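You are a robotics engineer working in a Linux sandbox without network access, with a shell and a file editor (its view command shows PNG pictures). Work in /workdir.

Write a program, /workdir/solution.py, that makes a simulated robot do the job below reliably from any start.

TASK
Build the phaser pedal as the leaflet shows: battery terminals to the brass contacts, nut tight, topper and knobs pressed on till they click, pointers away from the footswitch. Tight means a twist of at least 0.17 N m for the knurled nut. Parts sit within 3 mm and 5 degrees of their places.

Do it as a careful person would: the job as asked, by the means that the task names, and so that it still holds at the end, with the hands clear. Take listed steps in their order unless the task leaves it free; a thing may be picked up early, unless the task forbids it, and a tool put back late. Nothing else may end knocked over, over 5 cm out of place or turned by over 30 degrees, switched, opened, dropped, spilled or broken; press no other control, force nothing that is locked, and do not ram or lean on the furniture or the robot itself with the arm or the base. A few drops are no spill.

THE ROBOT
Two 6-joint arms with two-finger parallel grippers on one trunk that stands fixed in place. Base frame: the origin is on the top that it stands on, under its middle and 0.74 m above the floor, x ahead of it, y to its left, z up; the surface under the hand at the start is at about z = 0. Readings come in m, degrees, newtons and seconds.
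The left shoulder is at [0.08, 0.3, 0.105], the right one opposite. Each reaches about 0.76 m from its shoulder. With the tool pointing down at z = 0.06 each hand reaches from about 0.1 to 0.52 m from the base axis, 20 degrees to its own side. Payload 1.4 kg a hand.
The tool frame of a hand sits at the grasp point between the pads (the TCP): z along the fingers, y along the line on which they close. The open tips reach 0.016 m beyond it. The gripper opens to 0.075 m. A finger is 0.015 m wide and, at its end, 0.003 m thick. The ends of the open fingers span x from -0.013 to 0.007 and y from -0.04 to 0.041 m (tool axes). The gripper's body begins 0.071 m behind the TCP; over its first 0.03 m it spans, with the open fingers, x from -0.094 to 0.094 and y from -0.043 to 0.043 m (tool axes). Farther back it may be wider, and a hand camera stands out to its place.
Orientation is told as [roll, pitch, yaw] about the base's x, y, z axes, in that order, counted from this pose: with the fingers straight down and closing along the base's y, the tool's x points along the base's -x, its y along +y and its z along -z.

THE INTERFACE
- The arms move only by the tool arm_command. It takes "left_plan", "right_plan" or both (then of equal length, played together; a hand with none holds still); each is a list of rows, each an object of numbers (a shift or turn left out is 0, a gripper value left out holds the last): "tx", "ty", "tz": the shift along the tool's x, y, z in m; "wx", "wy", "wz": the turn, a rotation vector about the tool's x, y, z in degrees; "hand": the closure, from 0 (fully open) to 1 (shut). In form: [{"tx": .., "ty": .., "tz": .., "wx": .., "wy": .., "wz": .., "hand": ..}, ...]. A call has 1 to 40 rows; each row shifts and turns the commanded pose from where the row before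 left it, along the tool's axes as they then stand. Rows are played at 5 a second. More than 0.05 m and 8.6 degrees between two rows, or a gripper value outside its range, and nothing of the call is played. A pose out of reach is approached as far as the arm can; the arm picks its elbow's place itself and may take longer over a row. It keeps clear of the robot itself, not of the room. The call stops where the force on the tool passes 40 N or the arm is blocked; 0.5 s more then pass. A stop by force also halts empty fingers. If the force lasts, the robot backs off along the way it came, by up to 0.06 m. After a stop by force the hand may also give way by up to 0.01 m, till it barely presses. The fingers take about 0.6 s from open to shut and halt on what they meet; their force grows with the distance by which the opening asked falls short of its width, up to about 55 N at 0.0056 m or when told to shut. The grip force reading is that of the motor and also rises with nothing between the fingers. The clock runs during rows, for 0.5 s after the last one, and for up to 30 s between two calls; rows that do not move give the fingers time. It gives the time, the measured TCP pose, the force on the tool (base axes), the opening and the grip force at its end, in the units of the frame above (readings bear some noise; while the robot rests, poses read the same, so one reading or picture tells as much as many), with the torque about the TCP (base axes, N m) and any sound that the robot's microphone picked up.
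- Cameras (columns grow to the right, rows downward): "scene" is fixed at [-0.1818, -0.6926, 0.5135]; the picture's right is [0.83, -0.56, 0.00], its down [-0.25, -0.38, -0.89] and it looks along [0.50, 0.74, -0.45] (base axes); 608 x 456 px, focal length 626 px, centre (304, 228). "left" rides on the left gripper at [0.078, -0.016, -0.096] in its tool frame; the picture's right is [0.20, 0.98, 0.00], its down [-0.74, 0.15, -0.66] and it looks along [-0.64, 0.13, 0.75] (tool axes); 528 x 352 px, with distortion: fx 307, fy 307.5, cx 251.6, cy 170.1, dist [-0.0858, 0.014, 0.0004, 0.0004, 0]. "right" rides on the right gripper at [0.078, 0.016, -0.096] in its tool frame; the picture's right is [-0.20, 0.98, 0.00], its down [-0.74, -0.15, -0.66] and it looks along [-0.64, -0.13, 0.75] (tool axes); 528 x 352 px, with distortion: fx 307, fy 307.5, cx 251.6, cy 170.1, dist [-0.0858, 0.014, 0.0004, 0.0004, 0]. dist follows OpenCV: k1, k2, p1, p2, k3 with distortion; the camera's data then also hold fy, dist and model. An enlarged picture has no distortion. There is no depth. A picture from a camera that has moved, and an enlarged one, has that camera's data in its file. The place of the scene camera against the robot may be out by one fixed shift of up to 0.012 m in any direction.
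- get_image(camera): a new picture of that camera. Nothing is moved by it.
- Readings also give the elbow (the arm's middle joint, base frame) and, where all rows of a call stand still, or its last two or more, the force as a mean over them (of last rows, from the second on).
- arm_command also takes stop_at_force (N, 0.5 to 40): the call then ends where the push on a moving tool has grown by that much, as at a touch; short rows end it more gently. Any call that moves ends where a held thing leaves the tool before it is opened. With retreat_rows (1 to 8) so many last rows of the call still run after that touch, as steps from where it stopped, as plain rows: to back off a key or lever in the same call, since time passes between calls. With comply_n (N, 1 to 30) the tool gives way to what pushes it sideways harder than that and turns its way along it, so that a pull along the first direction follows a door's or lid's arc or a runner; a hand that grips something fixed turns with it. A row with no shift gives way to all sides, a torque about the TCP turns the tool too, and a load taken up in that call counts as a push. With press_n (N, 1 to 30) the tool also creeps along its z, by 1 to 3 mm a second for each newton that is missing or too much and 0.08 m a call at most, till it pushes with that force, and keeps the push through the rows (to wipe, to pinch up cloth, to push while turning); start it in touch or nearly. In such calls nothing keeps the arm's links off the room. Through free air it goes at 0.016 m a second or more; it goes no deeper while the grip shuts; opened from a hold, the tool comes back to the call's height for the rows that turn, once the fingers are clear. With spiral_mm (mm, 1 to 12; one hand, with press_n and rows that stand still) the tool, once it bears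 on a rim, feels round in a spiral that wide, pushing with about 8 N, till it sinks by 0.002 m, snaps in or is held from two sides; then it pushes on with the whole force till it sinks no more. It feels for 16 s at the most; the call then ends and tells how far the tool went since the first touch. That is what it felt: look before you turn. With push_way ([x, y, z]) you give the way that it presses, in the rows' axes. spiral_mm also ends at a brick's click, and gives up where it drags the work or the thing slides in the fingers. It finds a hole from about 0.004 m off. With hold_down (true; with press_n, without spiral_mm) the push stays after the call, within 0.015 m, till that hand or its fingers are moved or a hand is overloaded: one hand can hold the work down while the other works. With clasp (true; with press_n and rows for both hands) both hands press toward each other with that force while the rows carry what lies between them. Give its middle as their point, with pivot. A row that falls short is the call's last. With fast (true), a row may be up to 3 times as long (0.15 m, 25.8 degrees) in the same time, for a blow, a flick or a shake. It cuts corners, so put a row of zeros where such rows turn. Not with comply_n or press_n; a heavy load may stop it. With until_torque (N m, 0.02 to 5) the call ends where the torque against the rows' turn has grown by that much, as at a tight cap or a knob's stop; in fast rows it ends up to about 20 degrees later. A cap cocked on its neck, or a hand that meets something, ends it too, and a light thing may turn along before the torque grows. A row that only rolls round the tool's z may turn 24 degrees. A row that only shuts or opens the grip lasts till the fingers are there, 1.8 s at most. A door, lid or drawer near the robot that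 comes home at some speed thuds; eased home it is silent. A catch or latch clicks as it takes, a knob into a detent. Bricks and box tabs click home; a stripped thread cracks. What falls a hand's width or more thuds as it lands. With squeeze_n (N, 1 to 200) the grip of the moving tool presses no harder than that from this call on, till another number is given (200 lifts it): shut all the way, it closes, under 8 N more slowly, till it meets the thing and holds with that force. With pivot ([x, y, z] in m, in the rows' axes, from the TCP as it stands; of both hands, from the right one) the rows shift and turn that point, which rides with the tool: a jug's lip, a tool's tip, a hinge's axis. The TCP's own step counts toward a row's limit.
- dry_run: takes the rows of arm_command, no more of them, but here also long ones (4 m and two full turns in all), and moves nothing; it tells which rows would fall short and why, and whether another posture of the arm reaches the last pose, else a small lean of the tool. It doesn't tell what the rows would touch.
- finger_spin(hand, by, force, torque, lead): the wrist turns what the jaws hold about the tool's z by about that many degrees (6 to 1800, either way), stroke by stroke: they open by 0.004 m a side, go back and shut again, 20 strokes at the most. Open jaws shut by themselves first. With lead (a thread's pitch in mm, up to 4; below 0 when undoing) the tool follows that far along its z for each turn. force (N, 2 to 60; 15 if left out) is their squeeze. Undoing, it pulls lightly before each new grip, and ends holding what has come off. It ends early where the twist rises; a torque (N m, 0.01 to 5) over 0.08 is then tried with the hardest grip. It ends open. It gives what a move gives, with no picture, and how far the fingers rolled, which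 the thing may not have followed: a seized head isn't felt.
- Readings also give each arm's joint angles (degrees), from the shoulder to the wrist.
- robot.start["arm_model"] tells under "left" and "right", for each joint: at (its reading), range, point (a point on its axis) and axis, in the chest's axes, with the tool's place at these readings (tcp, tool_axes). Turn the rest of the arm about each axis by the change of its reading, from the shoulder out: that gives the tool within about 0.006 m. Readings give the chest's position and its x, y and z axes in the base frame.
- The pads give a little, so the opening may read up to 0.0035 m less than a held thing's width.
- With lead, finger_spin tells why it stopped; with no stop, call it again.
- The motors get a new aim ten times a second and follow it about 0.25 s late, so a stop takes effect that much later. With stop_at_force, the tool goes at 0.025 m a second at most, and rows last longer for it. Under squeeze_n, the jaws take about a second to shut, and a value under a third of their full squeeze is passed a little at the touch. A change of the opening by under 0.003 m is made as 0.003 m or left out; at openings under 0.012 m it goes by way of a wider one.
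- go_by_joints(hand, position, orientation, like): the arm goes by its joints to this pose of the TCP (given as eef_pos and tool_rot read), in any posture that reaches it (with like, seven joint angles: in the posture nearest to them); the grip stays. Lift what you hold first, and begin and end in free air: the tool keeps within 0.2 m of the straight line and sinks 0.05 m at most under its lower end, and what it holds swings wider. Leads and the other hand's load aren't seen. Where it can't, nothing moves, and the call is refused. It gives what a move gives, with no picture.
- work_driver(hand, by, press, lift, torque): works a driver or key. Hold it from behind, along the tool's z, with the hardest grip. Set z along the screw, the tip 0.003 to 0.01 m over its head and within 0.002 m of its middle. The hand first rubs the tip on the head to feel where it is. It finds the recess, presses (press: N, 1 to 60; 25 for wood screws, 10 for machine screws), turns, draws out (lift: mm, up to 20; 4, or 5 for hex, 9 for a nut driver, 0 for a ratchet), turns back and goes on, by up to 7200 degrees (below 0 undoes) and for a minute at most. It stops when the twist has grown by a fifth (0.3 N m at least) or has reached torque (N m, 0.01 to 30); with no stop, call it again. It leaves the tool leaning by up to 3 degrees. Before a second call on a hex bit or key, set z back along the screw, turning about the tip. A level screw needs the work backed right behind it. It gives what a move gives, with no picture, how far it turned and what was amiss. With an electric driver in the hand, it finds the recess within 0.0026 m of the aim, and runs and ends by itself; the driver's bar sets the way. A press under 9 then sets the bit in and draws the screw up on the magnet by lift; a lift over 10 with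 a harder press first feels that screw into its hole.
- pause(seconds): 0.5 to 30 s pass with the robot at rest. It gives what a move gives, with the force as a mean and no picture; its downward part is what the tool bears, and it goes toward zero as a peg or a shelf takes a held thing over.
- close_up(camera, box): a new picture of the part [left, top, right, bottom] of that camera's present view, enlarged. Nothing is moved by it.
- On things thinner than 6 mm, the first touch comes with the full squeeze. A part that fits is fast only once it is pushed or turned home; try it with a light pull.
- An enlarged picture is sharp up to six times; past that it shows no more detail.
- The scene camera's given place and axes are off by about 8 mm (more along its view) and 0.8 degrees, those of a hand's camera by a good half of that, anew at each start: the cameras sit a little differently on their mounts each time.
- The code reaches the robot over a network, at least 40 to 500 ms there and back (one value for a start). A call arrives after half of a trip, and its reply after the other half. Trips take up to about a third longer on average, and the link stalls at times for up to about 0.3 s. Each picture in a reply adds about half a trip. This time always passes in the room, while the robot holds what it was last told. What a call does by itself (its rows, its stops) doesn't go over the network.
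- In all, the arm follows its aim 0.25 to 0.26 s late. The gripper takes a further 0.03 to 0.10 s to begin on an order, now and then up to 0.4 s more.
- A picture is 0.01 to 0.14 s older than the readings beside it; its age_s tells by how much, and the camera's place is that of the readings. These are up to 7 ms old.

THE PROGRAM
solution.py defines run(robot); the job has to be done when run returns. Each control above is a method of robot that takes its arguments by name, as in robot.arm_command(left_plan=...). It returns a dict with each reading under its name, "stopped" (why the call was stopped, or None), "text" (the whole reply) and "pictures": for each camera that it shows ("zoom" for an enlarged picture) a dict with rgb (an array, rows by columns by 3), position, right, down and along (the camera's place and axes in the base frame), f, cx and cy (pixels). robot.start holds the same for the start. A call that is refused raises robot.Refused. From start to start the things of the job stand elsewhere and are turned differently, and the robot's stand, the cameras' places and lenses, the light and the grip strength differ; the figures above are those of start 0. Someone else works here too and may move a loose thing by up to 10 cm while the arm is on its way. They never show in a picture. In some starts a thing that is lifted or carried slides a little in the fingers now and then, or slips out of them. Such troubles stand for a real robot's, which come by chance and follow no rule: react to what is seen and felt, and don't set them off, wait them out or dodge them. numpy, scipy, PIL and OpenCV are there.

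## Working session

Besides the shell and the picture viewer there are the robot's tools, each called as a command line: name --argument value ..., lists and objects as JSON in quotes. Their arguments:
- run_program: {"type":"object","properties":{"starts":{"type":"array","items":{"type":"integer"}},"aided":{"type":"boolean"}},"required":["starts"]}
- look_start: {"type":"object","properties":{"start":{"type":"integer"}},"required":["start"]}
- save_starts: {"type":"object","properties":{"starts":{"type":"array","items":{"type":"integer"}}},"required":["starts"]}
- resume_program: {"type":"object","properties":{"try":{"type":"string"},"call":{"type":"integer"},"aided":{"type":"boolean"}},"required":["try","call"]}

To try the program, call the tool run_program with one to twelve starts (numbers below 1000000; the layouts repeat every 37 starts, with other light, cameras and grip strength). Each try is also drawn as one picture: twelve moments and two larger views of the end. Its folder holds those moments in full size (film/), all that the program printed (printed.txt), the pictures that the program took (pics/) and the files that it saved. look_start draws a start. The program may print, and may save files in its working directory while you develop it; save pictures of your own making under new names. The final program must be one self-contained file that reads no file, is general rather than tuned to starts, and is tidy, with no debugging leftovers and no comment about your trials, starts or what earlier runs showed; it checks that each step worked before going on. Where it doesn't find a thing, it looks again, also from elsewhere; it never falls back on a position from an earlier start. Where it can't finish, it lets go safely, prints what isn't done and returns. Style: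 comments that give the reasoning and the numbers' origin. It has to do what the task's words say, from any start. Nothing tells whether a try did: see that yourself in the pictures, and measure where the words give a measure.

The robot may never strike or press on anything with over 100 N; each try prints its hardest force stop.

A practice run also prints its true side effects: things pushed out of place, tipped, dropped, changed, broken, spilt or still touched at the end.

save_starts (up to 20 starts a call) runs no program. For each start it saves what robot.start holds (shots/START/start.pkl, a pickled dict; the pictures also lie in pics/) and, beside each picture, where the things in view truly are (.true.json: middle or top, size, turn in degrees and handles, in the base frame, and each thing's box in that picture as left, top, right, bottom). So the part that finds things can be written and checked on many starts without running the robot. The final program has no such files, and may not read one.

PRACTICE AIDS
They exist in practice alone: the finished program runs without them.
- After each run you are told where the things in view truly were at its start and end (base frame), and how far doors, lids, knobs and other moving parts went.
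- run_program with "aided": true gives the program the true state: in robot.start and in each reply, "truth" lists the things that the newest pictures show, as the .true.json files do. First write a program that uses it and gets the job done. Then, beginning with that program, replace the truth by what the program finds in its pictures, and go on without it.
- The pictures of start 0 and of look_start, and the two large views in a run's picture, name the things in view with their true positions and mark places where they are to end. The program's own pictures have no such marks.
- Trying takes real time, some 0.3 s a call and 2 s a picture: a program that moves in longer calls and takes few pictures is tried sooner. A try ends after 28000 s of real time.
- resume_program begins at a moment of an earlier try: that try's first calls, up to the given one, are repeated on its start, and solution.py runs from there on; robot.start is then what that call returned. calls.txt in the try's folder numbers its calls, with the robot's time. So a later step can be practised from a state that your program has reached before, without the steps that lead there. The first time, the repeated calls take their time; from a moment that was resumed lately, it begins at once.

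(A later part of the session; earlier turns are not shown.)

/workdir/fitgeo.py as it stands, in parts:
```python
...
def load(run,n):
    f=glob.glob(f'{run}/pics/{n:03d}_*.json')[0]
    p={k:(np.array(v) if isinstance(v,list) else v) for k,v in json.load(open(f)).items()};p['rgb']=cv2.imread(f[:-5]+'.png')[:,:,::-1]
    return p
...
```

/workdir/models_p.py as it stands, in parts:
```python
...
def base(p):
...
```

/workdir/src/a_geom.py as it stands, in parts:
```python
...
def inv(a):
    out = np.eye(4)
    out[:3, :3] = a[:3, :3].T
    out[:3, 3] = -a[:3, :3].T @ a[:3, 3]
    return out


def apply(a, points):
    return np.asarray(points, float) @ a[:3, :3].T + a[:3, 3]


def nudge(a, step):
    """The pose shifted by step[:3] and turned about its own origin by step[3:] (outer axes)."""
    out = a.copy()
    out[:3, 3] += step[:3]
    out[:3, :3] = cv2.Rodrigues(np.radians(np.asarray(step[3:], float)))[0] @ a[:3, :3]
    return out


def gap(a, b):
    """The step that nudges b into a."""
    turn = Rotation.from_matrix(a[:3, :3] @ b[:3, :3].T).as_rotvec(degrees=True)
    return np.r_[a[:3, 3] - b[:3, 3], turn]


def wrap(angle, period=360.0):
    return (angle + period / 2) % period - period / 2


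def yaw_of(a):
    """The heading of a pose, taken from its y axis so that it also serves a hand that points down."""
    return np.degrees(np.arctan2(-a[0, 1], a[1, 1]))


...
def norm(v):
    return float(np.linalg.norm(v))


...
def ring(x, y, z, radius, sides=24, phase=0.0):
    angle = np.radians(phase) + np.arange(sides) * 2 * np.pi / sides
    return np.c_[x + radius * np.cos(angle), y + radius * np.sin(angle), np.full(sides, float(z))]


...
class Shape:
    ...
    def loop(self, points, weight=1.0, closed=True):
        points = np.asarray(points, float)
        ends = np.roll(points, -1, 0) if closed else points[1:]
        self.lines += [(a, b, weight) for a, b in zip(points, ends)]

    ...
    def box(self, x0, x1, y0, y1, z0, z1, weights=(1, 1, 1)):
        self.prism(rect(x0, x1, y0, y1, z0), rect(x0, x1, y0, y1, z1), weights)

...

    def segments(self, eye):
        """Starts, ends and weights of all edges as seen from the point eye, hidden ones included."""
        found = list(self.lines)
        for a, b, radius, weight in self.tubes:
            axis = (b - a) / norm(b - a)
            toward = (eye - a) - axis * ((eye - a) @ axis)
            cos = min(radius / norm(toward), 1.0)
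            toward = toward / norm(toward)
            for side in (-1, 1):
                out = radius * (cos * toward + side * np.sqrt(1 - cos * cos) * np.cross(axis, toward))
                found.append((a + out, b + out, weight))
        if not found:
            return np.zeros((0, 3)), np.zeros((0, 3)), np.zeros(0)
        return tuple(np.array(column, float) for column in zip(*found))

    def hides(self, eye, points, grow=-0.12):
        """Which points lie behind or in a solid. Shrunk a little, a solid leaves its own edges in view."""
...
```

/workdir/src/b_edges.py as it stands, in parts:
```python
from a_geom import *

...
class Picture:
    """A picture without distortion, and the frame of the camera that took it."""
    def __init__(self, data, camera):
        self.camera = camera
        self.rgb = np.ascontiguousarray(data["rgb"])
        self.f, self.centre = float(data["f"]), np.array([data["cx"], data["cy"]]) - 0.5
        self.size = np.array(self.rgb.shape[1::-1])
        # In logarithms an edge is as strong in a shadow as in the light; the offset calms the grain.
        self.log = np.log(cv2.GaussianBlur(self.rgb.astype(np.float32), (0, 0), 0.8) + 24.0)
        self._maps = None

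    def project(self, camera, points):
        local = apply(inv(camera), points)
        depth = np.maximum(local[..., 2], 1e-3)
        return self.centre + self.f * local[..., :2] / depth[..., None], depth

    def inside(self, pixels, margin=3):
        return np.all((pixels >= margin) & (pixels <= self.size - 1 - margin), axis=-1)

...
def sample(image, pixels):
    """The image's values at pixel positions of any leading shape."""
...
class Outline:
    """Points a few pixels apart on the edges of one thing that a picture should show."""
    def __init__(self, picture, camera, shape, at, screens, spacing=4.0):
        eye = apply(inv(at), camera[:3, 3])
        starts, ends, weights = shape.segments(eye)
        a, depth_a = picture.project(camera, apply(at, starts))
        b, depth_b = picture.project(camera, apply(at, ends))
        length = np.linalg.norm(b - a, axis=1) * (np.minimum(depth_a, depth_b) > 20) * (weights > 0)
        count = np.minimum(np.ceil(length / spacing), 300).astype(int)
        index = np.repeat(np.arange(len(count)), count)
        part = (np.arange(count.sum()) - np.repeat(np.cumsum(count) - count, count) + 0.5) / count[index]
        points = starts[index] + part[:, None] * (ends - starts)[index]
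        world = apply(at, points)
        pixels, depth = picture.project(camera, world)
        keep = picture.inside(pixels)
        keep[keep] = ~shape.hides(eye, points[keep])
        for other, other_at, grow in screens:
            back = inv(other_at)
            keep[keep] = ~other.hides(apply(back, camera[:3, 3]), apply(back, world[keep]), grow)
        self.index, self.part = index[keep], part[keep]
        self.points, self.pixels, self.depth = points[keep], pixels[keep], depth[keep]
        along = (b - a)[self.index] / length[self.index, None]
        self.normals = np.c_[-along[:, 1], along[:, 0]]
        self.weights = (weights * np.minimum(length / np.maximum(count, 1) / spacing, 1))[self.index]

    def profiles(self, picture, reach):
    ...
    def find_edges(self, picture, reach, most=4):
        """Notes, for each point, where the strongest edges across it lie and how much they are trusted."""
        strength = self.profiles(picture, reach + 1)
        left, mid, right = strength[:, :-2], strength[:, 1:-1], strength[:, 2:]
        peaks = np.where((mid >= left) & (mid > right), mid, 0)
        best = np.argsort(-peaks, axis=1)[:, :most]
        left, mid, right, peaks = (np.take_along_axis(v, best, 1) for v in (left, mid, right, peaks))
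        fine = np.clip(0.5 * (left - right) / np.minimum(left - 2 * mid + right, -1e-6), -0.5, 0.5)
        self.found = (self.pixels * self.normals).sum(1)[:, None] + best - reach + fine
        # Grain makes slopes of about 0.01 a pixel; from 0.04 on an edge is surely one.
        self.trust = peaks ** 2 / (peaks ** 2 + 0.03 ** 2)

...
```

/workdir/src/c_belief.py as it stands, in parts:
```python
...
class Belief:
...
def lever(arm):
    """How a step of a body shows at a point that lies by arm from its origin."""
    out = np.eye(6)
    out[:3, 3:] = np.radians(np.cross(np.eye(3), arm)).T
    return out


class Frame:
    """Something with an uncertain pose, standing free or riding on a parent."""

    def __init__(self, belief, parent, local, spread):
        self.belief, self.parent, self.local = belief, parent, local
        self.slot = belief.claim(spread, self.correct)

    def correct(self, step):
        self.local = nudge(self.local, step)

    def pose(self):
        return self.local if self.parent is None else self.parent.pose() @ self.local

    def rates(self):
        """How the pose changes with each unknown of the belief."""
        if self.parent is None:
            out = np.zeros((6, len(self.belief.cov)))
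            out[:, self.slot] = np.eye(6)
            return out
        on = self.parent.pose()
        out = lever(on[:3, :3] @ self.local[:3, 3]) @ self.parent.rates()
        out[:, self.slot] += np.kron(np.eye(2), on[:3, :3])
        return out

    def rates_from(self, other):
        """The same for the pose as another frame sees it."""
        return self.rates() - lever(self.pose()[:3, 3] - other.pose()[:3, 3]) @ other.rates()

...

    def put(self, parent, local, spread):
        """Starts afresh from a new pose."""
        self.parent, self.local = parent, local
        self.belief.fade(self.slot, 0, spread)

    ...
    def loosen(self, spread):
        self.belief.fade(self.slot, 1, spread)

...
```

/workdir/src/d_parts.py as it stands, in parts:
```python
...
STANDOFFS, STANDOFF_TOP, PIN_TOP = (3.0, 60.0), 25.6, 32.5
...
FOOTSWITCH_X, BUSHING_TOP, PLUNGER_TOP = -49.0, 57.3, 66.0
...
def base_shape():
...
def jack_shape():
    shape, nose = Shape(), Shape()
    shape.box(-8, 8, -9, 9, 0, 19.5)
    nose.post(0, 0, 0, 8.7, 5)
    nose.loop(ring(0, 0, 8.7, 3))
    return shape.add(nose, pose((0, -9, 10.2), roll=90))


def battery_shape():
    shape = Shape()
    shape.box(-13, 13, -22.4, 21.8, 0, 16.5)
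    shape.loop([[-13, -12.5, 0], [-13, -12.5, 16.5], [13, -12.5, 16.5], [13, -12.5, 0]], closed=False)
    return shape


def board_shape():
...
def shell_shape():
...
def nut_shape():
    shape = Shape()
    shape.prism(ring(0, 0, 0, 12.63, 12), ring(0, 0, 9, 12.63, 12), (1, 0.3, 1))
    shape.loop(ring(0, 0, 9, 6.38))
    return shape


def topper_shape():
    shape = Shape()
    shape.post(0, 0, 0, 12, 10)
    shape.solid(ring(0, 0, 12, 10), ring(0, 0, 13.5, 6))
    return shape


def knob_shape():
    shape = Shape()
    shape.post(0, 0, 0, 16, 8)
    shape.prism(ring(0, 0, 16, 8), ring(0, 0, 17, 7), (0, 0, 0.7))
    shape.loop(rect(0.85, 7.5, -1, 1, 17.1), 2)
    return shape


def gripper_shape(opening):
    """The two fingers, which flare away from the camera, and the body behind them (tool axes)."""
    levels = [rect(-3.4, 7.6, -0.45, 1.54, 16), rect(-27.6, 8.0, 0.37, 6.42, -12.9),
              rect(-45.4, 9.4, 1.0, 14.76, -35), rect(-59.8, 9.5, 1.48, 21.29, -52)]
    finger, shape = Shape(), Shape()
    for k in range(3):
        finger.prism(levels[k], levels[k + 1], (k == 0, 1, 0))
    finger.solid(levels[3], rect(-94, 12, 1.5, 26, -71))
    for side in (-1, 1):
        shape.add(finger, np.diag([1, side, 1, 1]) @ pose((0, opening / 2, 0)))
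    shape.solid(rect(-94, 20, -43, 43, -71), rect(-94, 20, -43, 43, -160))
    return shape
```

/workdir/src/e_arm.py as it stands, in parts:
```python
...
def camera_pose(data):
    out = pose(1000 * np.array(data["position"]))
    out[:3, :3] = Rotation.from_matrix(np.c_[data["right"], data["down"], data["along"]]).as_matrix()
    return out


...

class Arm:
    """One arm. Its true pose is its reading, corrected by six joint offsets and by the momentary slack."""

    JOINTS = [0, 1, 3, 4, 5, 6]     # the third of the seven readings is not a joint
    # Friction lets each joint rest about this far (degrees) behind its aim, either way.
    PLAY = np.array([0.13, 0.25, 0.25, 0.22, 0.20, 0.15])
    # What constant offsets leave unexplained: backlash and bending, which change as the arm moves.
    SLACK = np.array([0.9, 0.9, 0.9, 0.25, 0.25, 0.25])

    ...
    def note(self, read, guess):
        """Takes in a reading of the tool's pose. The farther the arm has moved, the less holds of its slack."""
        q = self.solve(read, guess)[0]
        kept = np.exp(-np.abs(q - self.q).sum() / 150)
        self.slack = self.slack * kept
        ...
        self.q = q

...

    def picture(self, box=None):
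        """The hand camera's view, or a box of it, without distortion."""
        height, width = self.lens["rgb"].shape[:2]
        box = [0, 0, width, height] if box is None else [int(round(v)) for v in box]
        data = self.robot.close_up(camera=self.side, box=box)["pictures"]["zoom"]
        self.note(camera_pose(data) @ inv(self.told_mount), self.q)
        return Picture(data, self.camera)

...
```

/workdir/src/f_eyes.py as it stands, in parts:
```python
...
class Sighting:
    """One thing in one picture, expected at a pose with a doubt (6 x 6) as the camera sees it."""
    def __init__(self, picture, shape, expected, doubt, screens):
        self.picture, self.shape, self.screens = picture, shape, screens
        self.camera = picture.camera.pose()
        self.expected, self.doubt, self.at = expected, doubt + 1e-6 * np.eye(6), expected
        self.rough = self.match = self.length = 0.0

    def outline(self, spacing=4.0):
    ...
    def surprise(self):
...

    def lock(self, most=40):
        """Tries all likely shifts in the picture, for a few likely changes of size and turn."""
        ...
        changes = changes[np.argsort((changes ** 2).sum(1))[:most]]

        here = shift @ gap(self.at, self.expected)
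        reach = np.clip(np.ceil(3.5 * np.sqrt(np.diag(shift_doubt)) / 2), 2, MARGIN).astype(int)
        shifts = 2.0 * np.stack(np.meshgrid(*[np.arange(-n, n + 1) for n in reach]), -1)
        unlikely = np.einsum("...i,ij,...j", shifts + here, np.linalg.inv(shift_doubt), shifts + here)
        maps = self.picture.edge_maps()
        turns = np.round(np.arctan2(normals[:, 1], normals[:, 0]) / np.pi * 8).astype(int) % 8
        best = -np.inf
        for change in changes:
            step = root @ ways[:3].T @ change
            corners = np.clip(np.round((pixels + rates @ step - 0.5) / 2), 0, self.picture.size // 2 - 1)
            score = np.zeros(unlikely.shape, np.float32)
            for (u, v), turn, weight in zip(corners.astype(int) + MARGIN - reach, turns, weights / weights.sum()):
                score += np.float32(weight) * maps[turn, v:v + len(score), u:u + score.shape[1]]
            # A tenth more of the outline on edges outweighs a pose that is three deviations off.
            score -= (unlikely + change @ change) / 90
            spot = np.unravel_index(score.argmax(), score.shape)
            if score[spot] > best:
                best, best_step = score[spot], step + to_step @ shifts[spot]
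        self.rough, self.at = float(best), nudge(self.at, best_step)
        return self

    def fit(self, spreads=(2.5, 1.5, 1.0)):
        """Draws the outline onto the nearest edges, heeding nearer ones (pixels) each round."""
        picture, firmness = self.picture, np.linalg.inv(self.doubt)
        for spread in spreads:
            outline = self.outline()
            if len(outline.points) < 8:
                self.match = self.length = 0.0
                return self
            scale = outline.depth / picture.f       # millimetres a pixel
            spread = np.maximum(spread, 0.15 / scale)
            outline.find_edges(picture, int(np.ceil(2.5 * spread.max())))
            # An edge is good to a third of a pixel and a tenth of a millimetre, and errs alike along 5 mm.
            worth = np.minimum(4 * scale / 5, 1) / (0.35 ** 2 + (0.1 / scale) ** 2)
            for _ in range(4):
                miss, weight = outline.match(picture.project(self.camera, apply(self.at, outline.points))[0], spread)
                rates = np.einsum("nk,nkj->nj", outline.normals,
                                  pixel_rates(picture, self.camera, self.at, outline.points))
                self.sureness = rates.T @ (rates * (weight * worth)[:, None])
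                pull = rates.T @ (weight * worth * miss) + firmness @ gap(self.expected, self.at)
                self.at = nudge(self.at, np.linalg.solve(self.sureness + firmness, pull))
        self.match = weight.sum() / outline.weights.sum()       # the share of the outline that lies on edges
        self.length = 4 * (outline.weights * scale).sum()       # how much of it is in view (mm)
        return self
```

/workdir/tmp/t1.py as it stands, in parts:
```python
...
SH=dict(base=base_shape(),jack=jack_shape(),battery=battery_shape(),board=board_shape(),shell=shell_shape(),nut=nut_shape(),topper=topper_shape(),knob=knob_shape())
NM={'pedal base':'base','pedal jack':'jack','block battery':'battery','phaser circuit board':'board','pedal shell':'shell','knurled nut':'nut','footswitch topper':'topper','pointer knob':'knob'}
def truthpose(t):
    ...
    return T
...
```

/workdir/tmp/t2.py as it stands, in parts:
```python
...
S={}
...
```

```bash
cd /workdir && python3 tmp/t2.py
```

```text
('base', 0) 6 min [-0.35  0.42  3.98 -0.6 ] max [-0.18  0.51  4.55 -0.15] mean [-0.26  0.46  4.28 -0.36]
('base', 1) 9 min [ 0.08 -0.25  4.52 -0.41] max [ 0.15 -0.15  4.95  0.27] mean [ 0.12 -0.18  4.75  0.08]
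('battery', 0) 11 min [ 0.33 -0.95  4.8  -0.17] max [ 0.45 -0.75  5.1   0.06] mean [ 0.39 -0.84  4.92 -0.03]
('battery', 1) 6 min [ 0.01 -0.1   4.06 -0.85] max [ 0.12 -0.04  4.18 -0.75] mean [ 0.07 -0.07  4.11 -0.8 ]
('board', 0) 12 min [-0.45 -0.47  4.52 -0.4 ] max [-0.33 -0.39  4.81 -0.21] mean [-0.38 -0.43  4.66 -0.29]
('jack', 0) 24 min [ 0.   -0.15  4.07 -0.92] max [ 0.12 -0.03  4.36 -0.61] mean [ 0.07 -0.09  4.19 -0.76]
('knob0', 0) 16 min [ 0.08 -0.31  4.97  0.36] max [ 0.17 -0.16  5.38  0.68] mean [ 0.12 -0.22  5.19  0.51]
('knob0', 1) 16 min [ 0.1  -0.27  4.07 -0.48] max [ 0.18 -0.15  5.    0.29] mean [ 0.13 -0.21  4.62 -0.06]
('knob0', 2) 16 min [ 0.13 -0.24  3.9  -0.69] max [0.27 0.28 4.83 0.12] mean [ 0.19 -0.11  4.44 -0.23]
('knob1', 0) 14 min [ 0.79 -0.23  3.97 -0.82] max [ 1.06 -0.09  4.3  -0.42] mean [ 0.98 -0.15  4.12 -0.58]
('knob1', 1) 14 min [ 0.88 -0.29  3.89 -0.79] max [ 0.98 -0.18  4.25 -0.47] mean [ 0.92 -0.22  4.07 -0.63]
('knob1', 2) 16 min [ 0.13 -0.38  4.84  0.19] max [ 0.22 -0.24  5.24  0.52] mean [ 0.18 -0.3   5.02  0.34]
('knob2', 0) 15 min [ 0.04 -0.16  3.84 -0.99] max [ 0.12 -0.03  4.39 -0.28] mean [ 0.07 -0.1   4.   -0.69]
('knob2', 1) 15 min [ 0.08 -0.2   3.41 -1.17] max [ 0.15 -0.09  4.   -0.68] mean [ 0.12 -0.14  3.79 -0.9 ]
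('knob2', 2) 15 min [ 0.12 -0.25  4.   -0.54] max [0.3 0.3 4.8 0.1] mean [ 0.18 -0.11  4.5  -0.19]
('nut', 0) 16 min [ 0.26 -0.75  4.16 -0.59] max [ 0.33 -0.62  4.46 -0.17] mean [ 0.3  -0.68  4.31 -0.37]
('nut', 1) 16 min [ 0.1  -0.3   3.31 -1.33] max [ 0.22 -0.09  4.07 -0.75] mean [ 0.14 -0.19  3.65 -1.03]
('nut', 2) 16 min [ 0.14 -0.24  3.96 -0.63] max [ 0.22 -0.16  4.85  0.15] mean [ 0.17 -0.2   4.39 -0.29]
('ref', 0) 28 min [ 0.18 -0.44  4.45  0.  ] max [ 0.33 -0.02  5.16  0.  ] mean [ 0.26 -0.34  4.8   0.  ]
('shell', 0) 16 min [ 0.29  0.4   4.12 -0.63] max [ 0.37  0.52  4.43 -0.25] mean [ 0.32  0.47  4.27 -0.41]
('topper', 0) 12 min [ 0.2  -1.2   4.93  0.25] max [ 0.27 -1.1   5.26  0.53] mean [ 0.24 -1.15  5.08  0.42]
```

```bash
cd /workdir && python3 - <<'E'
s=open('src/d_parts.py').read()
s=s.replace('''    shape.box(-13, 13, -22.4, 21.8, 0, 16.5)
    shape.loop([[-13, -12.5, 0], [-13, -12.5, 16.5], [13, -12.5, 16.5], [13, -12.5, 0]], closed=False)
''','''    shape.box(-13, 13, -21.4, 22.8, 0, 16.5)
    shape.loop([[-13, -11.5, 0], [-13, -11.5, 16.5], [13, -11.5, 16.5], [13, -11.5, 0]], closed=False)
''')
s=s.replace('from a_geom import *','from dataclasses import dataclass\nfrom a_geom import *')
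s+='''

@dataclass
class Kind:
    """What is known beforehand of one kind of part."""
    shape: Shape
    colour: tuple           # log red/green, log blue/green and log green, as Picture.log has them
    mark: tuple             # a point at which that colour shows
    patch: float            # about how wide the colour is there
    period: float = 360     # the turn after which it looks the same; 0 where it is round
    pointer: int = 0        # 1 where it has a light pointer, -1 where a dark one
    tray: float = 6.0       # the height of its underside on its tray
    width: float = 0.0      # across the faces by which it is held
    hold: tuple = ()        # where the fingertips go
    across: float = 0.0     # the heading of the hand that holds it
    entry: float = 0.0      # how far above its seat it first meets the pedal
    play: float = 0.5       # how far off it may be there


BASE = Kind(base_shape(), (-0.26, 0.46, 4.3), (FOOTSWITCH_X, 0, 25), 18, tray=0.0)
JACK = Kind(jack_shape(), (0.07, -0.09, 4.15), (0, 0, 15), 16,
            width=16, hold=(0, 0, 9), across=90, entry=5.0, play=0.4)
BATTERY = Kind(battery_shape(), (0.39, -0.84, 4.9), (0, 5, 12), 26,
               width=44.2, hold=(0, 0.7, 11), entry=6.0, play=0.5)
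BOARD = Kind(board_shape(), (-0.38, -0.43, 4.6), (0, 0, 1.6), 46, tray=15.0,
             width=46, hold=(13, 0, -3.5), entry=PIN_TOP - STANDOFF_TOP, play=0.7)
SHELL = Kind(shell_shape(), (0.32, 0.47, 4.25), (0, 0, 36), 80,
             width=58.2, hold=(0, 0, 16), entry=23.0, play=0.7)
NUT = Kind(nut_shape(), (0.30, -0.68, 4.3), (0, 0, 7), 22, period=30,
           width=24.4, hold=(0, 0, 1.8), across=15, entry=10.0, play=0.6)
TOPPER = Kind(topper_shape(), (0.24, -1.15, 5.05), (0, 0, 12), 18, period=0,
              width=20, hold=(0, 0, 3), entry=9.0, play=0.5)
KNOB = dict(shape=knob_shape(), mark=(0, 0, 17), patch=14, period=0, width=16, hold=(0, 0, 5), entry=10.0, play=0.5)
BLACK_KNOB = Kind(colour=(0.07, -0.10, 4.05), pointer=1, **KNOB)
CREAM_KNOB = Kind(colour=(0.12, -0.22, 5.15), pointer=-1, **KNOB)
RED_KNOB = Kind(colour=(0.98, -0.15, 4.15), pointer=1, **KNOB)
'''
open('src/d_parts.py','w').write(s)
s=open('src/a_geom.py').read()
s=s.replace('''    def segments(self, eye):''','''    def corners(self):
        """The corners of the box round it."""
        points = np.vstack(self.solids)
        return np.stack(np.meshgrid(*zip(points.min(0), points.max(0))), -1).reshape(-1, 3)

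    def segments(self, eye):''')
open('src/a_geom.py','w').write(s)
s=open('src/f_eyes.py').read()
s+='''

class Thing(Frame):
    """A part of the kit. It rides on nothing, on a hand or on the pedal's base."""

    def __init__(self, belief, name, kind, seat=None):
        super().__init__(belief, None, np.eye(4), np.ones(6))
        self.name, self.kind, self.seat = name, kind, seat
        self.found = self.done = False


def likeness(logs, colour):
    """From 0 to 1, how like a colour these are. The spreads cover colour casts, and shadows in brightness."""
    values = np.stack([logs[..., 0] - logs[..., 1], logs[..., 2] - logs[..., 1], logs[..., 1]], -1)
    return np.exp(-0.5 * (((values - colour) / (0.13, 0.17, 0.45)) ** 2).sum(-1)).astype(np.float32)


class Eyes:
    """Finds things in the hand cameras' pictures and keeps the belief up to date with them."""

    GOOD_MATCH = 0.58       # a right fit has 0.7 to 0.85 of its outline on edges, a wrong one 0.2 to 0.5

    def __init__(self, belief, arms, things):
        self.belief, self.arms, self.things = belief, arms, things

    def screens(self, thing):
        """All that may hide a thing. The fingers are taken a little larger, as their shape is known less well."""
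        return [(gripper_shape(arm.span()), arm.pose(), 0.8) for arm in self.arms] + \\
               [(other.kind.shape, other.pose(), 0.15) for other in self.things if other.found and other is not thing]

    def learn(self, frame, camera, sighting, trust=1.0):
        seen = inv(sighting.camera) @ sighting.at
        self.belief.learn(frame.rates_from(camera), trust * sighting.sureness,
                          lambda: gap(camera.pose() @ seen, frame.pose()))

    def see_fingers(self, arm, picture):
        """The empty fingers show how the camera sits on its hand."""
        sighting = Sighting(picture, gripper_shape(arm.opening), arm.pose(), arm.doubt_from(arm.camera), [])
        if sighting.lock().fit().match > self.GOOD_MATCH:
            self.learn(arm, arm.camera, sighting, trust=0.1)
        trace(f"   fingers {arm.side} {sighting.match:.2f} s{sighting.surprise():.0f} {gap(arm.camera.local, arm.told_mount)}")  #DEV

    def see(self, picture, thing, moved=None):
        """Whether the picture shows a thing where it is believed to be, or within the spread moved of that.
        None where too little of that place is in view to tell."""
        doubt = thing.doubt_from(picture.camera) + (0 if moved is None else np.diag(np.square(moved)))
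        sighting = Sighting(picture, thing.kind.shape, thing.pose(), doubt, self.screens(thing))
        outline = sighting.outline()
        # A small piece will do to follow a thing, but could lock on to something else from farther off.
        vague = np.sqrt(np.trace(doubt[:3, :3])) > 5
        if outline.length(picture) < max(30, (0.4 if vague else 0.08) * outline.whole):
            return None
        if vague:
            sighting.lock()
        sighting.lock().fit()
        good = sighting.match > self.GOOD_MATCH and sighting.surprise() < 60
        trace(f"   see {thing.name} {picture.camera.parent.side[0]}{picture.number} {sighting.rough:.2f}/{sighting.match:.2f} s{sighting.surprise():.0f} len {sighting.length:.0f} d{gap(sighting.at, sighting.expected)}{'' if good else ' FAILED'}", picture, sighting)  #DEV
        if good:
            if moved is not None:
                thing.loosen(moved)
            self.learn(thing, picture.camera, sighting)
        return good

    def follow(self, picture, thing):
        """As see, but allows for a thing that has been shoved, or has slid in the fingers."""
        seen = self.see(picture, thing)
        if seen is False:
            seen = bool(self.see(picture, thing, [5, 5, 0, 0, 0, 4] if thing.parent is None else [3, 3, 3, 5, 5, 5]))
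        return seen

    def look(self, arm, *things, round_about=None):
        """Takes a picture, enlarged on some points or else on the first thing, and follows the things in it."""
        if round_about is None:
            round_about = apply(things[0].pose(), things[0].kind.shape.corners())
        margin = 6 + 2 * np.sqrt(np.trace(things[0].doubt_from(arm.camera)[:3, :3]))
        picture = arm.picture(arm.box_round(round_about, margin))
        return [self.follow(picture, thing) for thing in things]

    def spots(self, picture, thing, screens):
        """The places, likeliest first, where the picture has a patch of a thing's colour within the arms' reach."""
        kind, camera = thing.kind, picture.camera.pose()
        height = kind.tray + kind.mark[2]
        pixels = np.stack(np.meshgrid(*[np.arange(0, n, 2) for n in picture.size]), -1)
        rays = np.dstack([(pixels - picture.centre) / picture.f, np.ones(pixels.shape[:2])]) @ camera[:3, :3].T
        depth = (height - camera[2, 3]) / np.minimum(rays[..., 2], -1e-3)
        places = camera[:3, 3] + rays * depth[..., None]
        free = (places[..., 0] > 80) & (places[..., 0] < 480) & (np.abs(places[..., 1]) < 430)
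        for shape, at, _ in screens[:len(self.arms)]:
            free[free] = ~shape.hides(apply(inv(at), camera[:3, 3]), apply(inv(at), places[free]), 1.0)
        if not free.any():
            return
        like = likeness(picture.log[::2, ::2], kind.colour) * free
        wide = kind.patch * picture.f / np.median(depth[free]) / 2
        score = cv2.GaussianBlur(like, (0, 0), wide / 4) - 0.7 * cv2.GaussianBlur(like, (0, 0), wide)
        # Round things are quick to try, and a cream knob on its pale tray stands out little.
        for _ in range(6 if kind.period else 25):
            spot = np.unravel_index(score.argmax(), score.shape)
            if score[spot] < 0.07:
                return
            cv2.circle(score, spot[::-1], int(wide), 0, -1)
            if not any(other.found and other is not thing and norm(other.pose()[:2, 3] - places[spot][:2]) < 12
                       for other in self.things):
                yield places[spot]

    def pointer_turn(self, picture, kind, sighting):
        """By how much a knob's pointer is turned from its fitted pose; None where no such pointer shows."""
        points = np.stack([ring(0, 0, 17, radius, 120) for radius in (2.5, 3.5, 4.5, 5.5)])
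        light = sample(picture.log, picture.project(sighting.camera, apply(sighting.at, points))[0])[..., 1].mean(0)
        contrast = kind.pointer * (light - np.median(light))
        if contrast.max() < 0.2 or contrast.max() < -1.5 * contrast.min():
            return None
        weights = np.maximum(contrast - contrast.max() / 2, 0)
        return np.degrees(np.angle(weights @ np.exp(2j * np.pi * np.arange(120) / 120)))

    def coloured(self, picture, kind, sighting):
        """Whether a fair share of what a fitted thing covers has its colour."""
        low, high = kind.mark - np.full(3, kind.patch / 3), kind.mark + np.full(3, kind.patch / 3)
        points = np.stack(np.meshgrid(*np.linspace(low, high, 5).T), -1).reshape(-1, 3)
        pixels = picture.project(sighting.camera, apply(sighting.at, points))[0]
        return np.quantile(likeness(sample(picture.log, pixels), kind.colour), 0.75) > 0.25

    def search(self, picture, thing):
        """Looks for a thing anywhere in a picture, standing upright and turned any way."""
        kind, screens, tries = thing.kind, self.screens(thing), []
        thing.found = False
        turns = np.arange(0, kind.period, 12) if kind.period else [0]
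        # It stands on its tray or on the table, unless it never has a tray.
        level, level_spread = 0.7 * kind.tray, 0.3 + 0.5 * kind.tray
        for place in self.spots(picture, thing, screens):
            for turn in turns:
                at = pose(place, turn) @ pose(-np.array(kind.mark))
                at[2, 3] = level
                thing.put(None, at, [kind.patch / 3, kind.patch / 3, level_spread, 0.15, 0.15, 4])
                tries.append(Sighting(picture, kind.shape, at, thing.doubt_from(picture.camera), screens).lock(most=7))
        best = None
        for sighting in sorted(tries, key=lambda s: -s.rough)[:5]:
            sighting.lock().fit()
            good = sighting.length > 0.55 * sighting.whole and self.coloured(picture, kind, sighting)
            if good and kind.pointer:
                turn = self.pointer_turn(picture, kind, sighting)
                good = turn is not None
                if good:
                    sighting.at = sighting.expected = sighting.at @ pose(yaw=turn)
                    sighting.fit()
            trace(f"     try {thing.name} {sighting.rough:.2f}/{sighting.match:.2f} {sighting.length / sighting.whole:.2f} {good} {sighting.at[:3, 3]} {yaw_of(sighting.at):.0f}", level=2)  #DEV
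            if good and sighting.rough > 0.22 and sighting.match > (best.match if best else self.GOOD_MATCH + 0.04):
                best = sighting
        if best:
            thing.put(None, pose((*best.at[:2, 3], level), yaw_of(best.at)), [50, 50, level_spread, 0.15, 0.15, 10])
            best.expected, best.doubt = thing.pose(), thing.doubt_from(picture.camera)
            self.learn(thing, picture.camera, best.fit((1.5, 1.0)))
            thing.found = True
            trace(f"   found {thing.name} {picture.camera.parent.side[0]}{picture.number} {best.rough:.2f}/{best.match:.2f} at {thing.pose()[:3, 3]} {yaw_of(thing.pose()):.1f}", picture, best)  #DEV
        return thing.found
'''
s=s.replace('''        self.rough = self.match = self.length = 0.0
''','''        self.rough, self.match, self.length, self.whole = -1.0, 0.0, 0.0, 1.0
''')
s=s.replace('''        self.length = 4 * (outline.weights * scale).sum()       # how much of it is in view (mm)
''','''        self.length, self.whole = outline.length(picture), outline.whole
''')
s=s.replace('''            score -= (unlikely + change @ change) / 90
''','''            score = score * share - (unlikely + change @ change) / 90
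''')
s=s.replace('''        best = -np.inf
        for change''','''        best, share = -np.inf, min(1.0, 2 * outline.length(self.picture) / outline.whole) ** 0.5
        for change''')
s=s.replace('''        self.rough, self.at = float(best), nudge(self.at, best_step)''','''        self.rough, self.at = float(best), nudge(self.at, best_step)''')
open('src/f_eyes.py','w').write(s)

s=open('src/b_edges.py').read()
s=s.replace('''        keep = picture.inside(pixels)
        keep[keep] = ~shape.hides(eye, points[keep])
''','''        keep = ~shape.hides(eye, points)
        weights = (weights * np.minimum(length / np.maximum(count, 1) / spacing, 1))[index]
        self.spacing = spacing
        self.whole = max(spacing * (weights * depth)[keep].sum() / picture.f, 1.0)      # mm, were nothing in the way
        keep &= picture.inside(pixels)
''')
s=s.replace('''        self.index, self.part = index[keep], part[keep]
        self.points, self.pixels, self.depth = points[keep], pixels[keep], depth[keep]
        along = (b - a)[self.index] / length[self.index, None]
''','''        self.index, self.part = index[keep], part[keep]     #DEV
        self.points, self.pixels, self.depth, self.weights = points[keep], pixels[keep], depth[keep], weights[keep]
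        along = (b - a)[index[keep]] / length[index[keep], None]
''')
s=s.replace('''        self.weights = (weights * np.minimum(length / np.maximum(count, 1) / spacing, 1))[self.index]
''','''
    def length(self, picture):
        """How much of it is in view, in millimetres."""
        return self.spacing * (self.weights * self.depth).sum() / picture.f
''')
s=s.replace('''        self._maps = None
''','''        self._maps = None
        self.number = data.get("number", 0)     #DEV
''',1)
open('src/b_edges.py','w').write(s)

s=open('src/c_belief.py').read()
old=s[s.index('    def rates_from(self, other):'):s.index('    def put(self')]
s=s.replace(old,'')
s=s.replace('''class Frame:
    """Something with an uncertain pose, standing free or riding on a parent."""
''','''class Uncertain:
    """Something with a pose(), and with rates() that tell how this changes with each unknown of the belief."""

    def rates_from(self, other):
        """The rates of its pose as another sees it."""
        return self.rates() - lever(self.pose()[:3, 3] - other.pose()[:3, 3]) @ other.rates()

    def doubt_from(self, other):
        rates = self.rates_from(other)
        return rates @ self.belief.cov @ rates.T


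class Frame(Uncertain):
    """Something that stands free or rides on a parent."""
''')
s=s.replace('''        """How the pose changes with each unknown of the belief."""
''','')
open('src/c_belief.py','w').write(s)

s=open('src/e_arm.py').read()
s=s.replace('class Arm:','class Arm(Uncertain):')
s=s.replace('''    def picture(self, box=None):''','''    def span(self):
        """The true gap between the fingers; on a load the pads give, and it reads less."""
        return self.opening if self.load is None else max(self.opening, self.load.kind.width)

    def box_round(self, points, margin):
        """The box of the camera's view that holds these points with a margin (mm) round them."""
        lens, size = self.lens, np.array(self.lens["rgb"].shape[1::-1])
        local = apply(inv(self.camera.pose()), points)
        if local[:, 2].min() < 30:
            return None
        flat = np.clip(local[:, :2] / local[:, 2:], -1.3, 1.3)
        flat = flat * (1 + lens["dist"][0] * (flat ** 2).sum(1, keepdims=True))
        pixels = lens["f"] * flat + (lens["cx"], lens["cy"])
        wanted = np.ptp(pixels, axis=0) + 2 * margin * lens["f"] / local[:, 2].mean()
        half = size / 2 * np.clip((wanted / size).max(), 1 / 5.5, 1)       # sharp up to six times
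        middle = np.clip((pixels.min(0) + pixels.max(0)) / 2, half, size - half)
        return np.r_[middle - half, middle + half]

    def picture(self, box=None):''')
open('src/e_arm.py','w').write(s)

s=open('src/d_parts.py').read()
s=s.replace('''def gripper_shape(opening):
    """The two fingers, which flare away from the camera, and the body behind them (tool axes)."""
''','''def gripper_shape(opening):
    return shaped_gripper(round(float(opening), 1))


@lru_cache(maxsize=16)
def shaped_gripper(opening):
    """The two fingers, which flare away from the camera, and the body behind them (tool axes)."""
''').replace('from dataclasses import dataclass\n','from dataclasses import dataclass\nfrom functools import lru_cache\n')
open('src/d_parts.py','w').write(s)
E
cat > tmp/t3.py <<'E'
from t1 import *
import builtins
LV=int(sys.argv[1]) if len(sys.argv)>1 else 0
def trace(msg,pic=None,s=None,level=1):
    if level<=LV:print(msg)
builtins.trace=trace
for d in sorted(glob.glob('runs/013*'+(sys.argv[2] if len(sys.argv)>2 else ''))):
    st,log=pickle.load(open(d+'/log.pkl','rb'))
    class Rb: start=st
    b=Belief();A={h:Arm(Rb,b,h) for h in('left','right')}
    T=[Thing(b,n,k) for n,k in [('base',BASE),('board',BOARD),('battery',BATTERY),('jack',JACK),('jack',JACK),('shell',SHELL),('nut',NUT),('topper',TOPPER),('knob',RED_KNOB),('knob',BLACK_KNOB),('knob',CREAM_KNOB)]]
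    E=Eyes(b,list(A.values()),T);msg=d[-7:]+' ';t0=time.time()
    for side,tag,data,truth,q,op in log:
        a=A[side];a.note(camera_pose(data)@inv(a.told_mount),q);pic=Picture(data,a.camera)
        if tag=='A':E.see_fingers(a,pic)
        for t in T:
            if t.found: E.see(pic,t)
        for t in ([T[0]] if tag=='B' else T[1:5] if side=='left' else T[5:]):
            if not t.found:
                if E.search(pic,t): t.tag=side[0]+tag
    tr={tuple(t['centre']):t for l in log for t in l[3] if t['name'] in NM}.values()
    for t in T:
        if not t.found: msg+=f'{t.name} MISSING | ';continue
        g=min((gap(t.pose(),truthpose(x)) for x in tr if NM[x['name']]==t.name),key=lambda g:norm(g[:2]))
        msg+=f'{t.name[:4]} {t.tag} {g[0]:.0f},{g[1]:.0f},{g[2]:.0f},{wrap(g[5],t.kind.period or 360)*(t.name!="topper"):.0f} | '
    print(msg,f'{time.time()-t0:.0f}s')
E
python3 tmp/t3.py
```

```text
start10 base lB 32,-23,-0,4 | boar lA1 48,-7,8,5 | batt lA 95,3,-16,93 | jack lA 49,-2,4,6 | jack lA -8,2,1,7 | shel rA -12,-12,1,-2 | nut rA -10,-10,-4,-2 | topp rA -11,-14,-5,0 | knob rA -9,-16,-5,5 | knob rA -7,-15,-5,-5 | knob rA -19,-10,7,4 |  5s
start13 base lB -3,-1,0,0 | boar lA -5,1,0,0 | batt lA 2,2,-8,1 | jack lA -2,3,-7,1 | jack lA1 -4,2,-4,0 | shel rA -2,0,-2,-0 | nut rA -1,0,-7,3 | topp rA -2,-0,-4,0 | knob rA -2,-0,-3,1 | knob rA -1,-0,-4,0 | knob rA1 -3,-0,-2,2 |  5s
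start15 base lB 1,-6,0,1 | boar lA 5,-4,0,0 | batt lA 14,-1,-10,2 | jack lA 9,-2,-6,2 | jack lA 8,-3,-5,2 | shel rA -26,-5,13,0 | nut rA 8,-6,-6,5 | topp rA 8,-6,-5,0 | knob rA 9,-5,-5,6 | knob rA 6,-3,-2,2 | knob rA 5,-5,-1,6 |  4s
start18 base lB 2,-6,0,-2 | boar lA 6,-5,-3,-2 | batt lA 13,-6,-10,-1 | jack lA 10,-5,-5,93 | jack lA 17,-64,3,92 | shel rA -1,-6,-2,178 | nut rA -1,-5,-7,0 | topp rA -3,-6,-3,0 | knob rA -2,-6,-2,-0 | knob rA -2,-6,-3,-1 | knob rA -2,-6,-1,3 |  4s
_start2 base lB -12,-29,-0,-6 | boar lA 4,-18,4,-5 | batt lA 15,-28,-7,-4 | jack lA 15,-22,-1,-3 | jack lA1 15,-17,-0,-4 | shell MISSING | nut rA -28,-26,-6,-6 | topp rA -32,-32,-7,0 | knob rA -29,-39,-8,-7 | knob rA1 2,5,-7,-8 | knob rA -35,-30,3,2 |  5s
start37 base lB -11,-2,0,0 | boar lA -11,-1,-3,0 | batt lA -7,0,-9,1 | jack lA -11,-0,-6,1 | jack lA -12,-0,-4,-180 | shel rA -9,-1,-3,0 | nut rA -8,-2,-6,-2 | topp rA -8,-3,-6,0 | knob rA -7,-2,-5,0 | knob rA -6,-2,-6,1 | knob rA -11,-1,0,3 |  4s
_start5 base lB -1,-5,0,-1 | boar lA 2,-2,-1,-1 | batt lA 10,-3,-8,-0 | jack lA 4,-1,-4,1 | jack lA 4,-2,-4,1 | shel rA -25,-6,-1,0 | nut rA -1,-6,-5,8 | topp rA -1,-7,-3,-0 | knob rA -0,-7,-2,7 | knob rA 3,-8,-4,4 | knob rA1 -1,-6,-3,3 |  3s
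_start7 base rB 4,-1,0,3 | boar lA -0,-1,-4,-1 | batt lA -5,8,-3,-89 | jack lA 3,1,-8,0 | jack lA 6,-0,-10,0 | shel rA 0,-0,-2,3 | nut rA 4,-5,-6,5 | topp rA 7,-5,-7,0 | knob rA 7,-0,-5,1 | knob rA 5,2,-4,4 | knob rA1 1,0,-1,6 |  4s
```

```bash
cd /workdir && cat > tmp/t4.py <<'E'
from t1 import *
import b_edges
D=pickle.load(open('tmp/survey.pkl','rb'))
def mk(gam):
  def find_edges(self,picture,reach,most=4):
    OLD(self,picture,reach,most)
    if gam is None:return
    if not hasattr(picture,'lin'): picture.lin=cv2.GaussianBlur((picture.rgb.astype('f4')/255)**gam,(0,0),.8)
    base=(self.pixels*self.normals).sum(1)[:,None];off=self.found-base
    steps=np.arange(-2.5,2.6,.5)
    P=self.pixels[:,None,None]+(off[...,None]+steps)[...,None]*self.normals[:,None,None]
    v=sample(picture.lin,P);g=np.linalg.norm(v[:,:,2:]-v[:,:,:-2],axis=-1)
    k=np.clip(g[...,1:-1].argmax(-1)+1,1,g.shape[-1]-2)[...,None]
    w=np.maximum(g-.7*np.take_along_axis(g,k,-1),0)+1e-9
    self.found=self.found+(w*steps[1:-1]).sum(-1)/w.sum(-1)
  return find_edges
OLD=Outline.find_edges
for gam in (None,.5,1,1.5,2.2):
    Outline.find_edges=mk(gam);R={}
    for d,side,tag,data,cam,tool,op,F in D:
        if d[-2:] in('13','t5') and side=='left' or tag=='B':continue
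        class C: pose=staticmethod(lambda:cam)
        pic=Picture(data,C)
        for k,T in F.items():
            scr=[(gripper_shape(op),tool,1.)]+[(SH[j[0]],o,0.) for j,o in F.items() if j!=k]
            s=Sighting(pic,SH[k[0]],T,np.diag([30,30,30,.3,.3,1])**2,scr).fit((2,1.5,1,1,1))
            if s.match>.6 and s.length>.85*s.whole:
                dd=lambda T:norm(T[:3,3]-cam[:3,3])
                R.setdefault(k[0],{}).setdefault(tag,[]).append(100*(dd(s.at)/dd(T)-1))
    print(gam,' | '.join(k+' '+' '.join(f'{np.mean(v):.1f}±{np.std(v):.1f}' for v in r.values()) for k,r in sorted(R.items())))
E
python3 tmp/t4.py
```

```text
None base -0.1±0.1 | battery 2.5±0.9 1.5±0.2 | board -0.3±0.1 -0.2±0.1 | jack 1.9±1.0 0.8±0.6 | knob 1.6±2.5 0.4±1.6 | nut 3.2±0.6 1.0±0.2 | shell 0.2±0.3 0.0±0.0 | topper 3.0±1.8 1.0±0.8
0.5 base 0.1±0.1 | battery 2.3±0.5 1.5±0.5 | board -0.2±0.1 -0.3±0.1 | jack 1.6±0.7 0.7±0.6 | knob 2.5±2.0 0.6±1.1 | nut 1.3±0.6 0.3±0.2 | shell 0.2±0.3 0.1±0.0 | topper 2.6±1.0 0.4±0.8
1 base 0.2±0.1 | battery 1.6±0.2 1.2±0.5 | board -0.4±0.1 -0.3±0.1 | jack 1.1±0.8 0.5±0.6 | knob 1.9±1.2 0.3±0.7 | nut 0.5±0.5 0.1±0.2 | shell 0.3±0.2 0.1±0.0 | topper 1.6±0.8 -0.3±0.4
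1.5 base 0.3±0.1 | battery 1.1±0.1 1.0±0.4 | board -0.6±0.2 -0.4±0.1 | jack 0.6±0.8 0.2±0.6 | knob 1.5±0.7 0.1±0.5 | nut -0.0±0.7 -0.1±0.2 | shell 0.3±0.2 0.1±0.0 | topper 1.1±1.1 -0.6±0.3
2.2 base 0.4±0.1 | battery 0.7±0.2 0.8±0.4 | board -0.9±0.3 -0.6±0.2 | jack -0.1±1.0 -0.1±0.6 | knob 1.0±1.0 -0.1±0.6 | nut -0.4±0.8 -0.2±0.2 | shell 0.4±0.2 0.2±0.0 | topper 1.6±1.5 -0.3±0.5
```

```bash
cd /workdir && python3 - <<'E'
s=open('src/b_edges.py').read()
s=s.replace('''        self._maps = None
        self.number''','''        # But the lens blurs the light itself: only there does an edge stay in its place.
        self.light = cv2.GaussianBlur((self.rgb.astype(np.float32) / 255) ** 1.8, (0, 0), 0.8)
        self._maps = None
        self.number''')
old=s[s.index('        left, mid, right, peaks = (np.take_along_axis'):s.index('        # Grain makes slopes')]
s=s.replace(old,'''        peaks = np.take_along_axis(peaks, best, 1)
        # Each edge is placed at the middle of the steepest part of the light's slope there.
        steps = (best - reach)[..., None] + np.arange(-2.5, 2.6, 0.5)
        light = sample(picture.light, self.pixels[:, None, None] + steps[..., None] * self.normals[:, None, None])
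        slope = np.linalg.norm(light[:, :, 2:] - light[:, :, :-2], axis=-1)
        steep = np.maximum(slope - 0.7 * slope[..., 1:-1].max(-1, keepdims=True), 0) + 1e-9
        self.found = (self.pixels * self.normals).sum(1)[:, None] + (steep * steps[..., 1:-1]).sum(-1) / steep.sum(-1)
''')
open('src/b_edges.py','w').write(s)

s=open('src/f_eyes.py').read()
old=s[s.index('    def search(self, picture, thing):'):]
s=s.replace(old,'''    def guesses(self, picture, thing):
        """Fits of a thing, standing upright and turned any way, at the spots of its colour; the best first."""
        kind, screens, fits = thing.kind, self.screens(thing), []
        for place in self.spots(picture, thing, screens):
            tries = []
            for turn in np.arange(0, kind.period, 12) if kind.period else [0]:
                at = pose(place, turn) @ pose(-np.array(kind.mark))
                thing.stand(at, kind.patch / 3, 4)
                doubt = thing.doubt_from(picture.camera)
                tries.append(Sighting(picture, kind.shape, thing.pose(), doubt, screens).lock(most=9))
            # A part that is nearly alike when turned gives several peaks; each of them gets a fit.
            fits += [s for k, s in enumerate(tries) if s.rough >= max(tries[k - 1].rough, tries[k - len(tries) + 1].rough
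                                                                      if len(tries) > 1 else -1)]
        good = []
        for sighting in sorted(fits, key=lambda s: -s.rough)[:7]:
            sighting.lock().fit()
            turn = self.pointer_turn(picture, kind, sighting) if kind.pointer else 0
            if turn:
                sighting.at = sighting.expected = sighting.at @ pose(yaw=turn)
                sighting.fit()
            trace(f"     try {thing.name} {sighting.rough:.2f}/{sighting.match:.2f} {sighting.length / sighting.whole:.2f} {turn} {self.coloured(picture, kind, sighting)} {sighting.at[:3, 3]} {yaw_of(sighting.at):.0f}", level=2)  #DEV
            if (sighting.match > self.GOOD_MATCH and sighting.length > 0.55 * sighting.whole and turn is not None
                    and self.coloured(picture, kind, sighting)):
                good.append(sighting)
        return sorted(good, key=lambda s: -s.match - s.rough)

    def search(self, arm, picture, thing):
        """Looks for a thing anywhere in a picture. What seems to be it is made sure of in an enlargement."""
        thing.found, tried = False, []
        for guess in self.guesses(picture, thing):
            if len(tried) > 1 or any(norm(guess.at[:2, 3] - place) < 15 for place in tried):
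                continue
            tried.append(guess.at[:2, 3])
            near = arm.picture(arm.box_round(apply(guess.at, thing.kind.shape.corners()), 12))
            for best in self.guesses(near, thing)[:1]:
                if best.match > self.GOOD_MATCH + 0.05 and best.rough > 0.25:
                    thing.stand(best.at, 50, 10)
                    best.expected, best.doubt = thing.pose(), thing.doubt_from(arm.camera)
                    self.learn(thing, arm.camera, best.fit((1.5, 1.0)))
                    trace(f"   found {thing.name} {arm.side[0]}{near.number} {best.rough:.2f}/{best.match:.2f} at {thing.pose()[:3, 3]} {yaw_of(thing.pose()):.1f}", near, best)  #DEV
                    thing.found = True
                    return True
        return False
''')
s=s.replace('''        self.found = self.done = False
''','''        self.found = self.done = False

    def stand(self, at, spread, turn_spread):
        """Starts afresh, upright at about this place and heading: on its tray, or perhaps on the table."""
        tray = self.kind.tray
        self.put(None, pose((*at[:2, 3], 0.8 * tray), yaw_of(at)),
                 [spread, spread, 0.3 + 0.4 * tray, 0.15, 0.15, turn_spread])
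''')
open('src/f_eyes.py','w').write(s)
s=open('tmp/t3.py').read()
s=s.replace('''        if tag=='A':E.see''','''        def fake(box,pic=pic,a=a,tag=tag,side=side):
            src=[l for l in log if l[0]==side and l[1]==('A1' if tag=='A' else tag)][0][2]
            if box is None:return pic
            f0=a.lens['f'];c0=np.array([a.lens['cx'],a.lens['cy']]);b=(np.reshape(box,(2,2))-c0)/f0
            u=b*src['f']+[src['cx'],src['cy']]
            if u.min()<-20 or (u[1]-[528,352]).max()>20: src=data;u=b*src['f']+[src['cx'],src['cy']]
            u=np.clip(np.round(u),0,[528,352]).astype(int);u[1]=u[0]+(u[1]-u[0])//2*2
            return Picture(dict(rgb=src['rgb'][u[0,1]:u[1,1],u[0,0]:u[1,0]],f=src['f'],cx=src['cx']-u[0,0],cy=src['cy']-u[0,1]),a.camera)
        a.picture=fake
        if tag=='A':E.see''').replace('E.search(pic,t)','E.search(a,pic,t)')
open('tmp/t3.py','w').write(s)
E
python3 tmp/t3.py
```

```text
start10 base lB 34,-6,0,-0 | boar lA1 28,1,11,1 | batt lA 84,4,-24,91 | jack lA -22,11,1,3 | jack lA 33,2,6,4 | shel rA 33,-7,0,0 | nut rA 33,-6,1,0 | topp rA 33,-8,0,0 | knob MISSING | knob rA 35,-7,-1,-4 | knob rA -27,-7,1,1 |  6s
start13 base lB -8,1,0,1 | boar lA -12,1,-2,1 | batt lA -7,3,-8,1 | jack lA -11,2,-6,2 | jack lA -13,1,-2,1 | shel rA -36,3,-2,1 | nut rA -6,2,-3,0 | topp rA -6,2,-1,-0 | knob rA -5,2,-2,1 | knob rA -5,3,-3,2 | knob MISSING |  8s
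start15 base lB 18,-11,0,-3 | boar lA1 15,-7,4,-3 | batt lA 21,-12,-2,-2 | jack lA 24,-9,-3,-1 | jack lA 22,-6,-0,-2 | shel rA 11,-13,-2,-3 | nut rA 9,-12,-3,-2 | topp rA 7,-14,-2,-0 | knob rA 6,-16,-2,-3 | knob rA 9,-17,-3,-1 | knob rA 9,-15,-2,-0 |  8s
start18 base lB 3,-6,0,-1 | boar lA 6,-6,-2,-2 | batt lA 12,-7,-8,-1 | jack lA 10,-6,-5,-0 | jack lA 7,-6,-2,-1 | shel rA 1,-6,-2,-1 | nut rA -0,-5,-3,-1 | topp rA -2,-6,-1,0 | knob rA -2,-6,0,-1 | knob rA 1,-7,-3,-1 | knob rA 0,-6,-2,2 |  8s
_start2 base lB -1,-4,0,0 | boar lA -2,-1,-3,0 | batt lA 3,-1,-9,1 | jack lA 1,-1,-6,2 | jack lA -1,-0,-5,1 | shel rA -0,-4,-2,-0 | nut rA -0,-4,-3,-0 | topp rA -1,-4,-1,-0 | knob rA 1,-5,-3,12 | knob rA 2,-4,-5,-5 | knob rA -2,-4,-1,3 |  7s
start37 base lB -13,-1,0,0 | boar lA -13,0,-2,0 | batt lA -11,1,-6,0 | jack lA -14,1,-3,1 | jack lA -14,1,-1,0 | shel rA -11,-2,-2,0 | nut rA -11,-2,-2,-1 | topp rA -11,-2,-1,-0 | knob rA -11,-2,-2,-1 | knob rA -10,-2,-3,1 | knob rA -11,-2,-2,2 |  8s
_start5 base lB 5,-5,-0,-1 | boar lA 4,-1,2,-1 | batt lA 12,-3,-6,-1 | jack lA 6,-0,-0,1 | jack lA 6,-2,-0,1 | shel rA 4,-5,-2,-0 | nut rA 3,-5,-2,-1 | topp rA 3,-6,-2,-0 | knob rA 3,-7,-2,-1 | knob rA 5,-7,-3,4 | knob rA1 3,-6,-2,2 |  9s
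_start7 base rB 3,-4,0,-1 | boar lA -12,5,2,1 | batt lA -7,17,-4,-179 | jack lA -9,6,-3,2 | jack lA -12,6,-1,2 | shel rA 2,-5,-3,-1 | nut rA -1,-4,-2,-1 | topp rA -2,-4,-2,0 | knob rA 1,-6,-4,-3 | knob rA 0,-6,-3,0 | knob rA1 -1,-4,-2,0 |  7s
```

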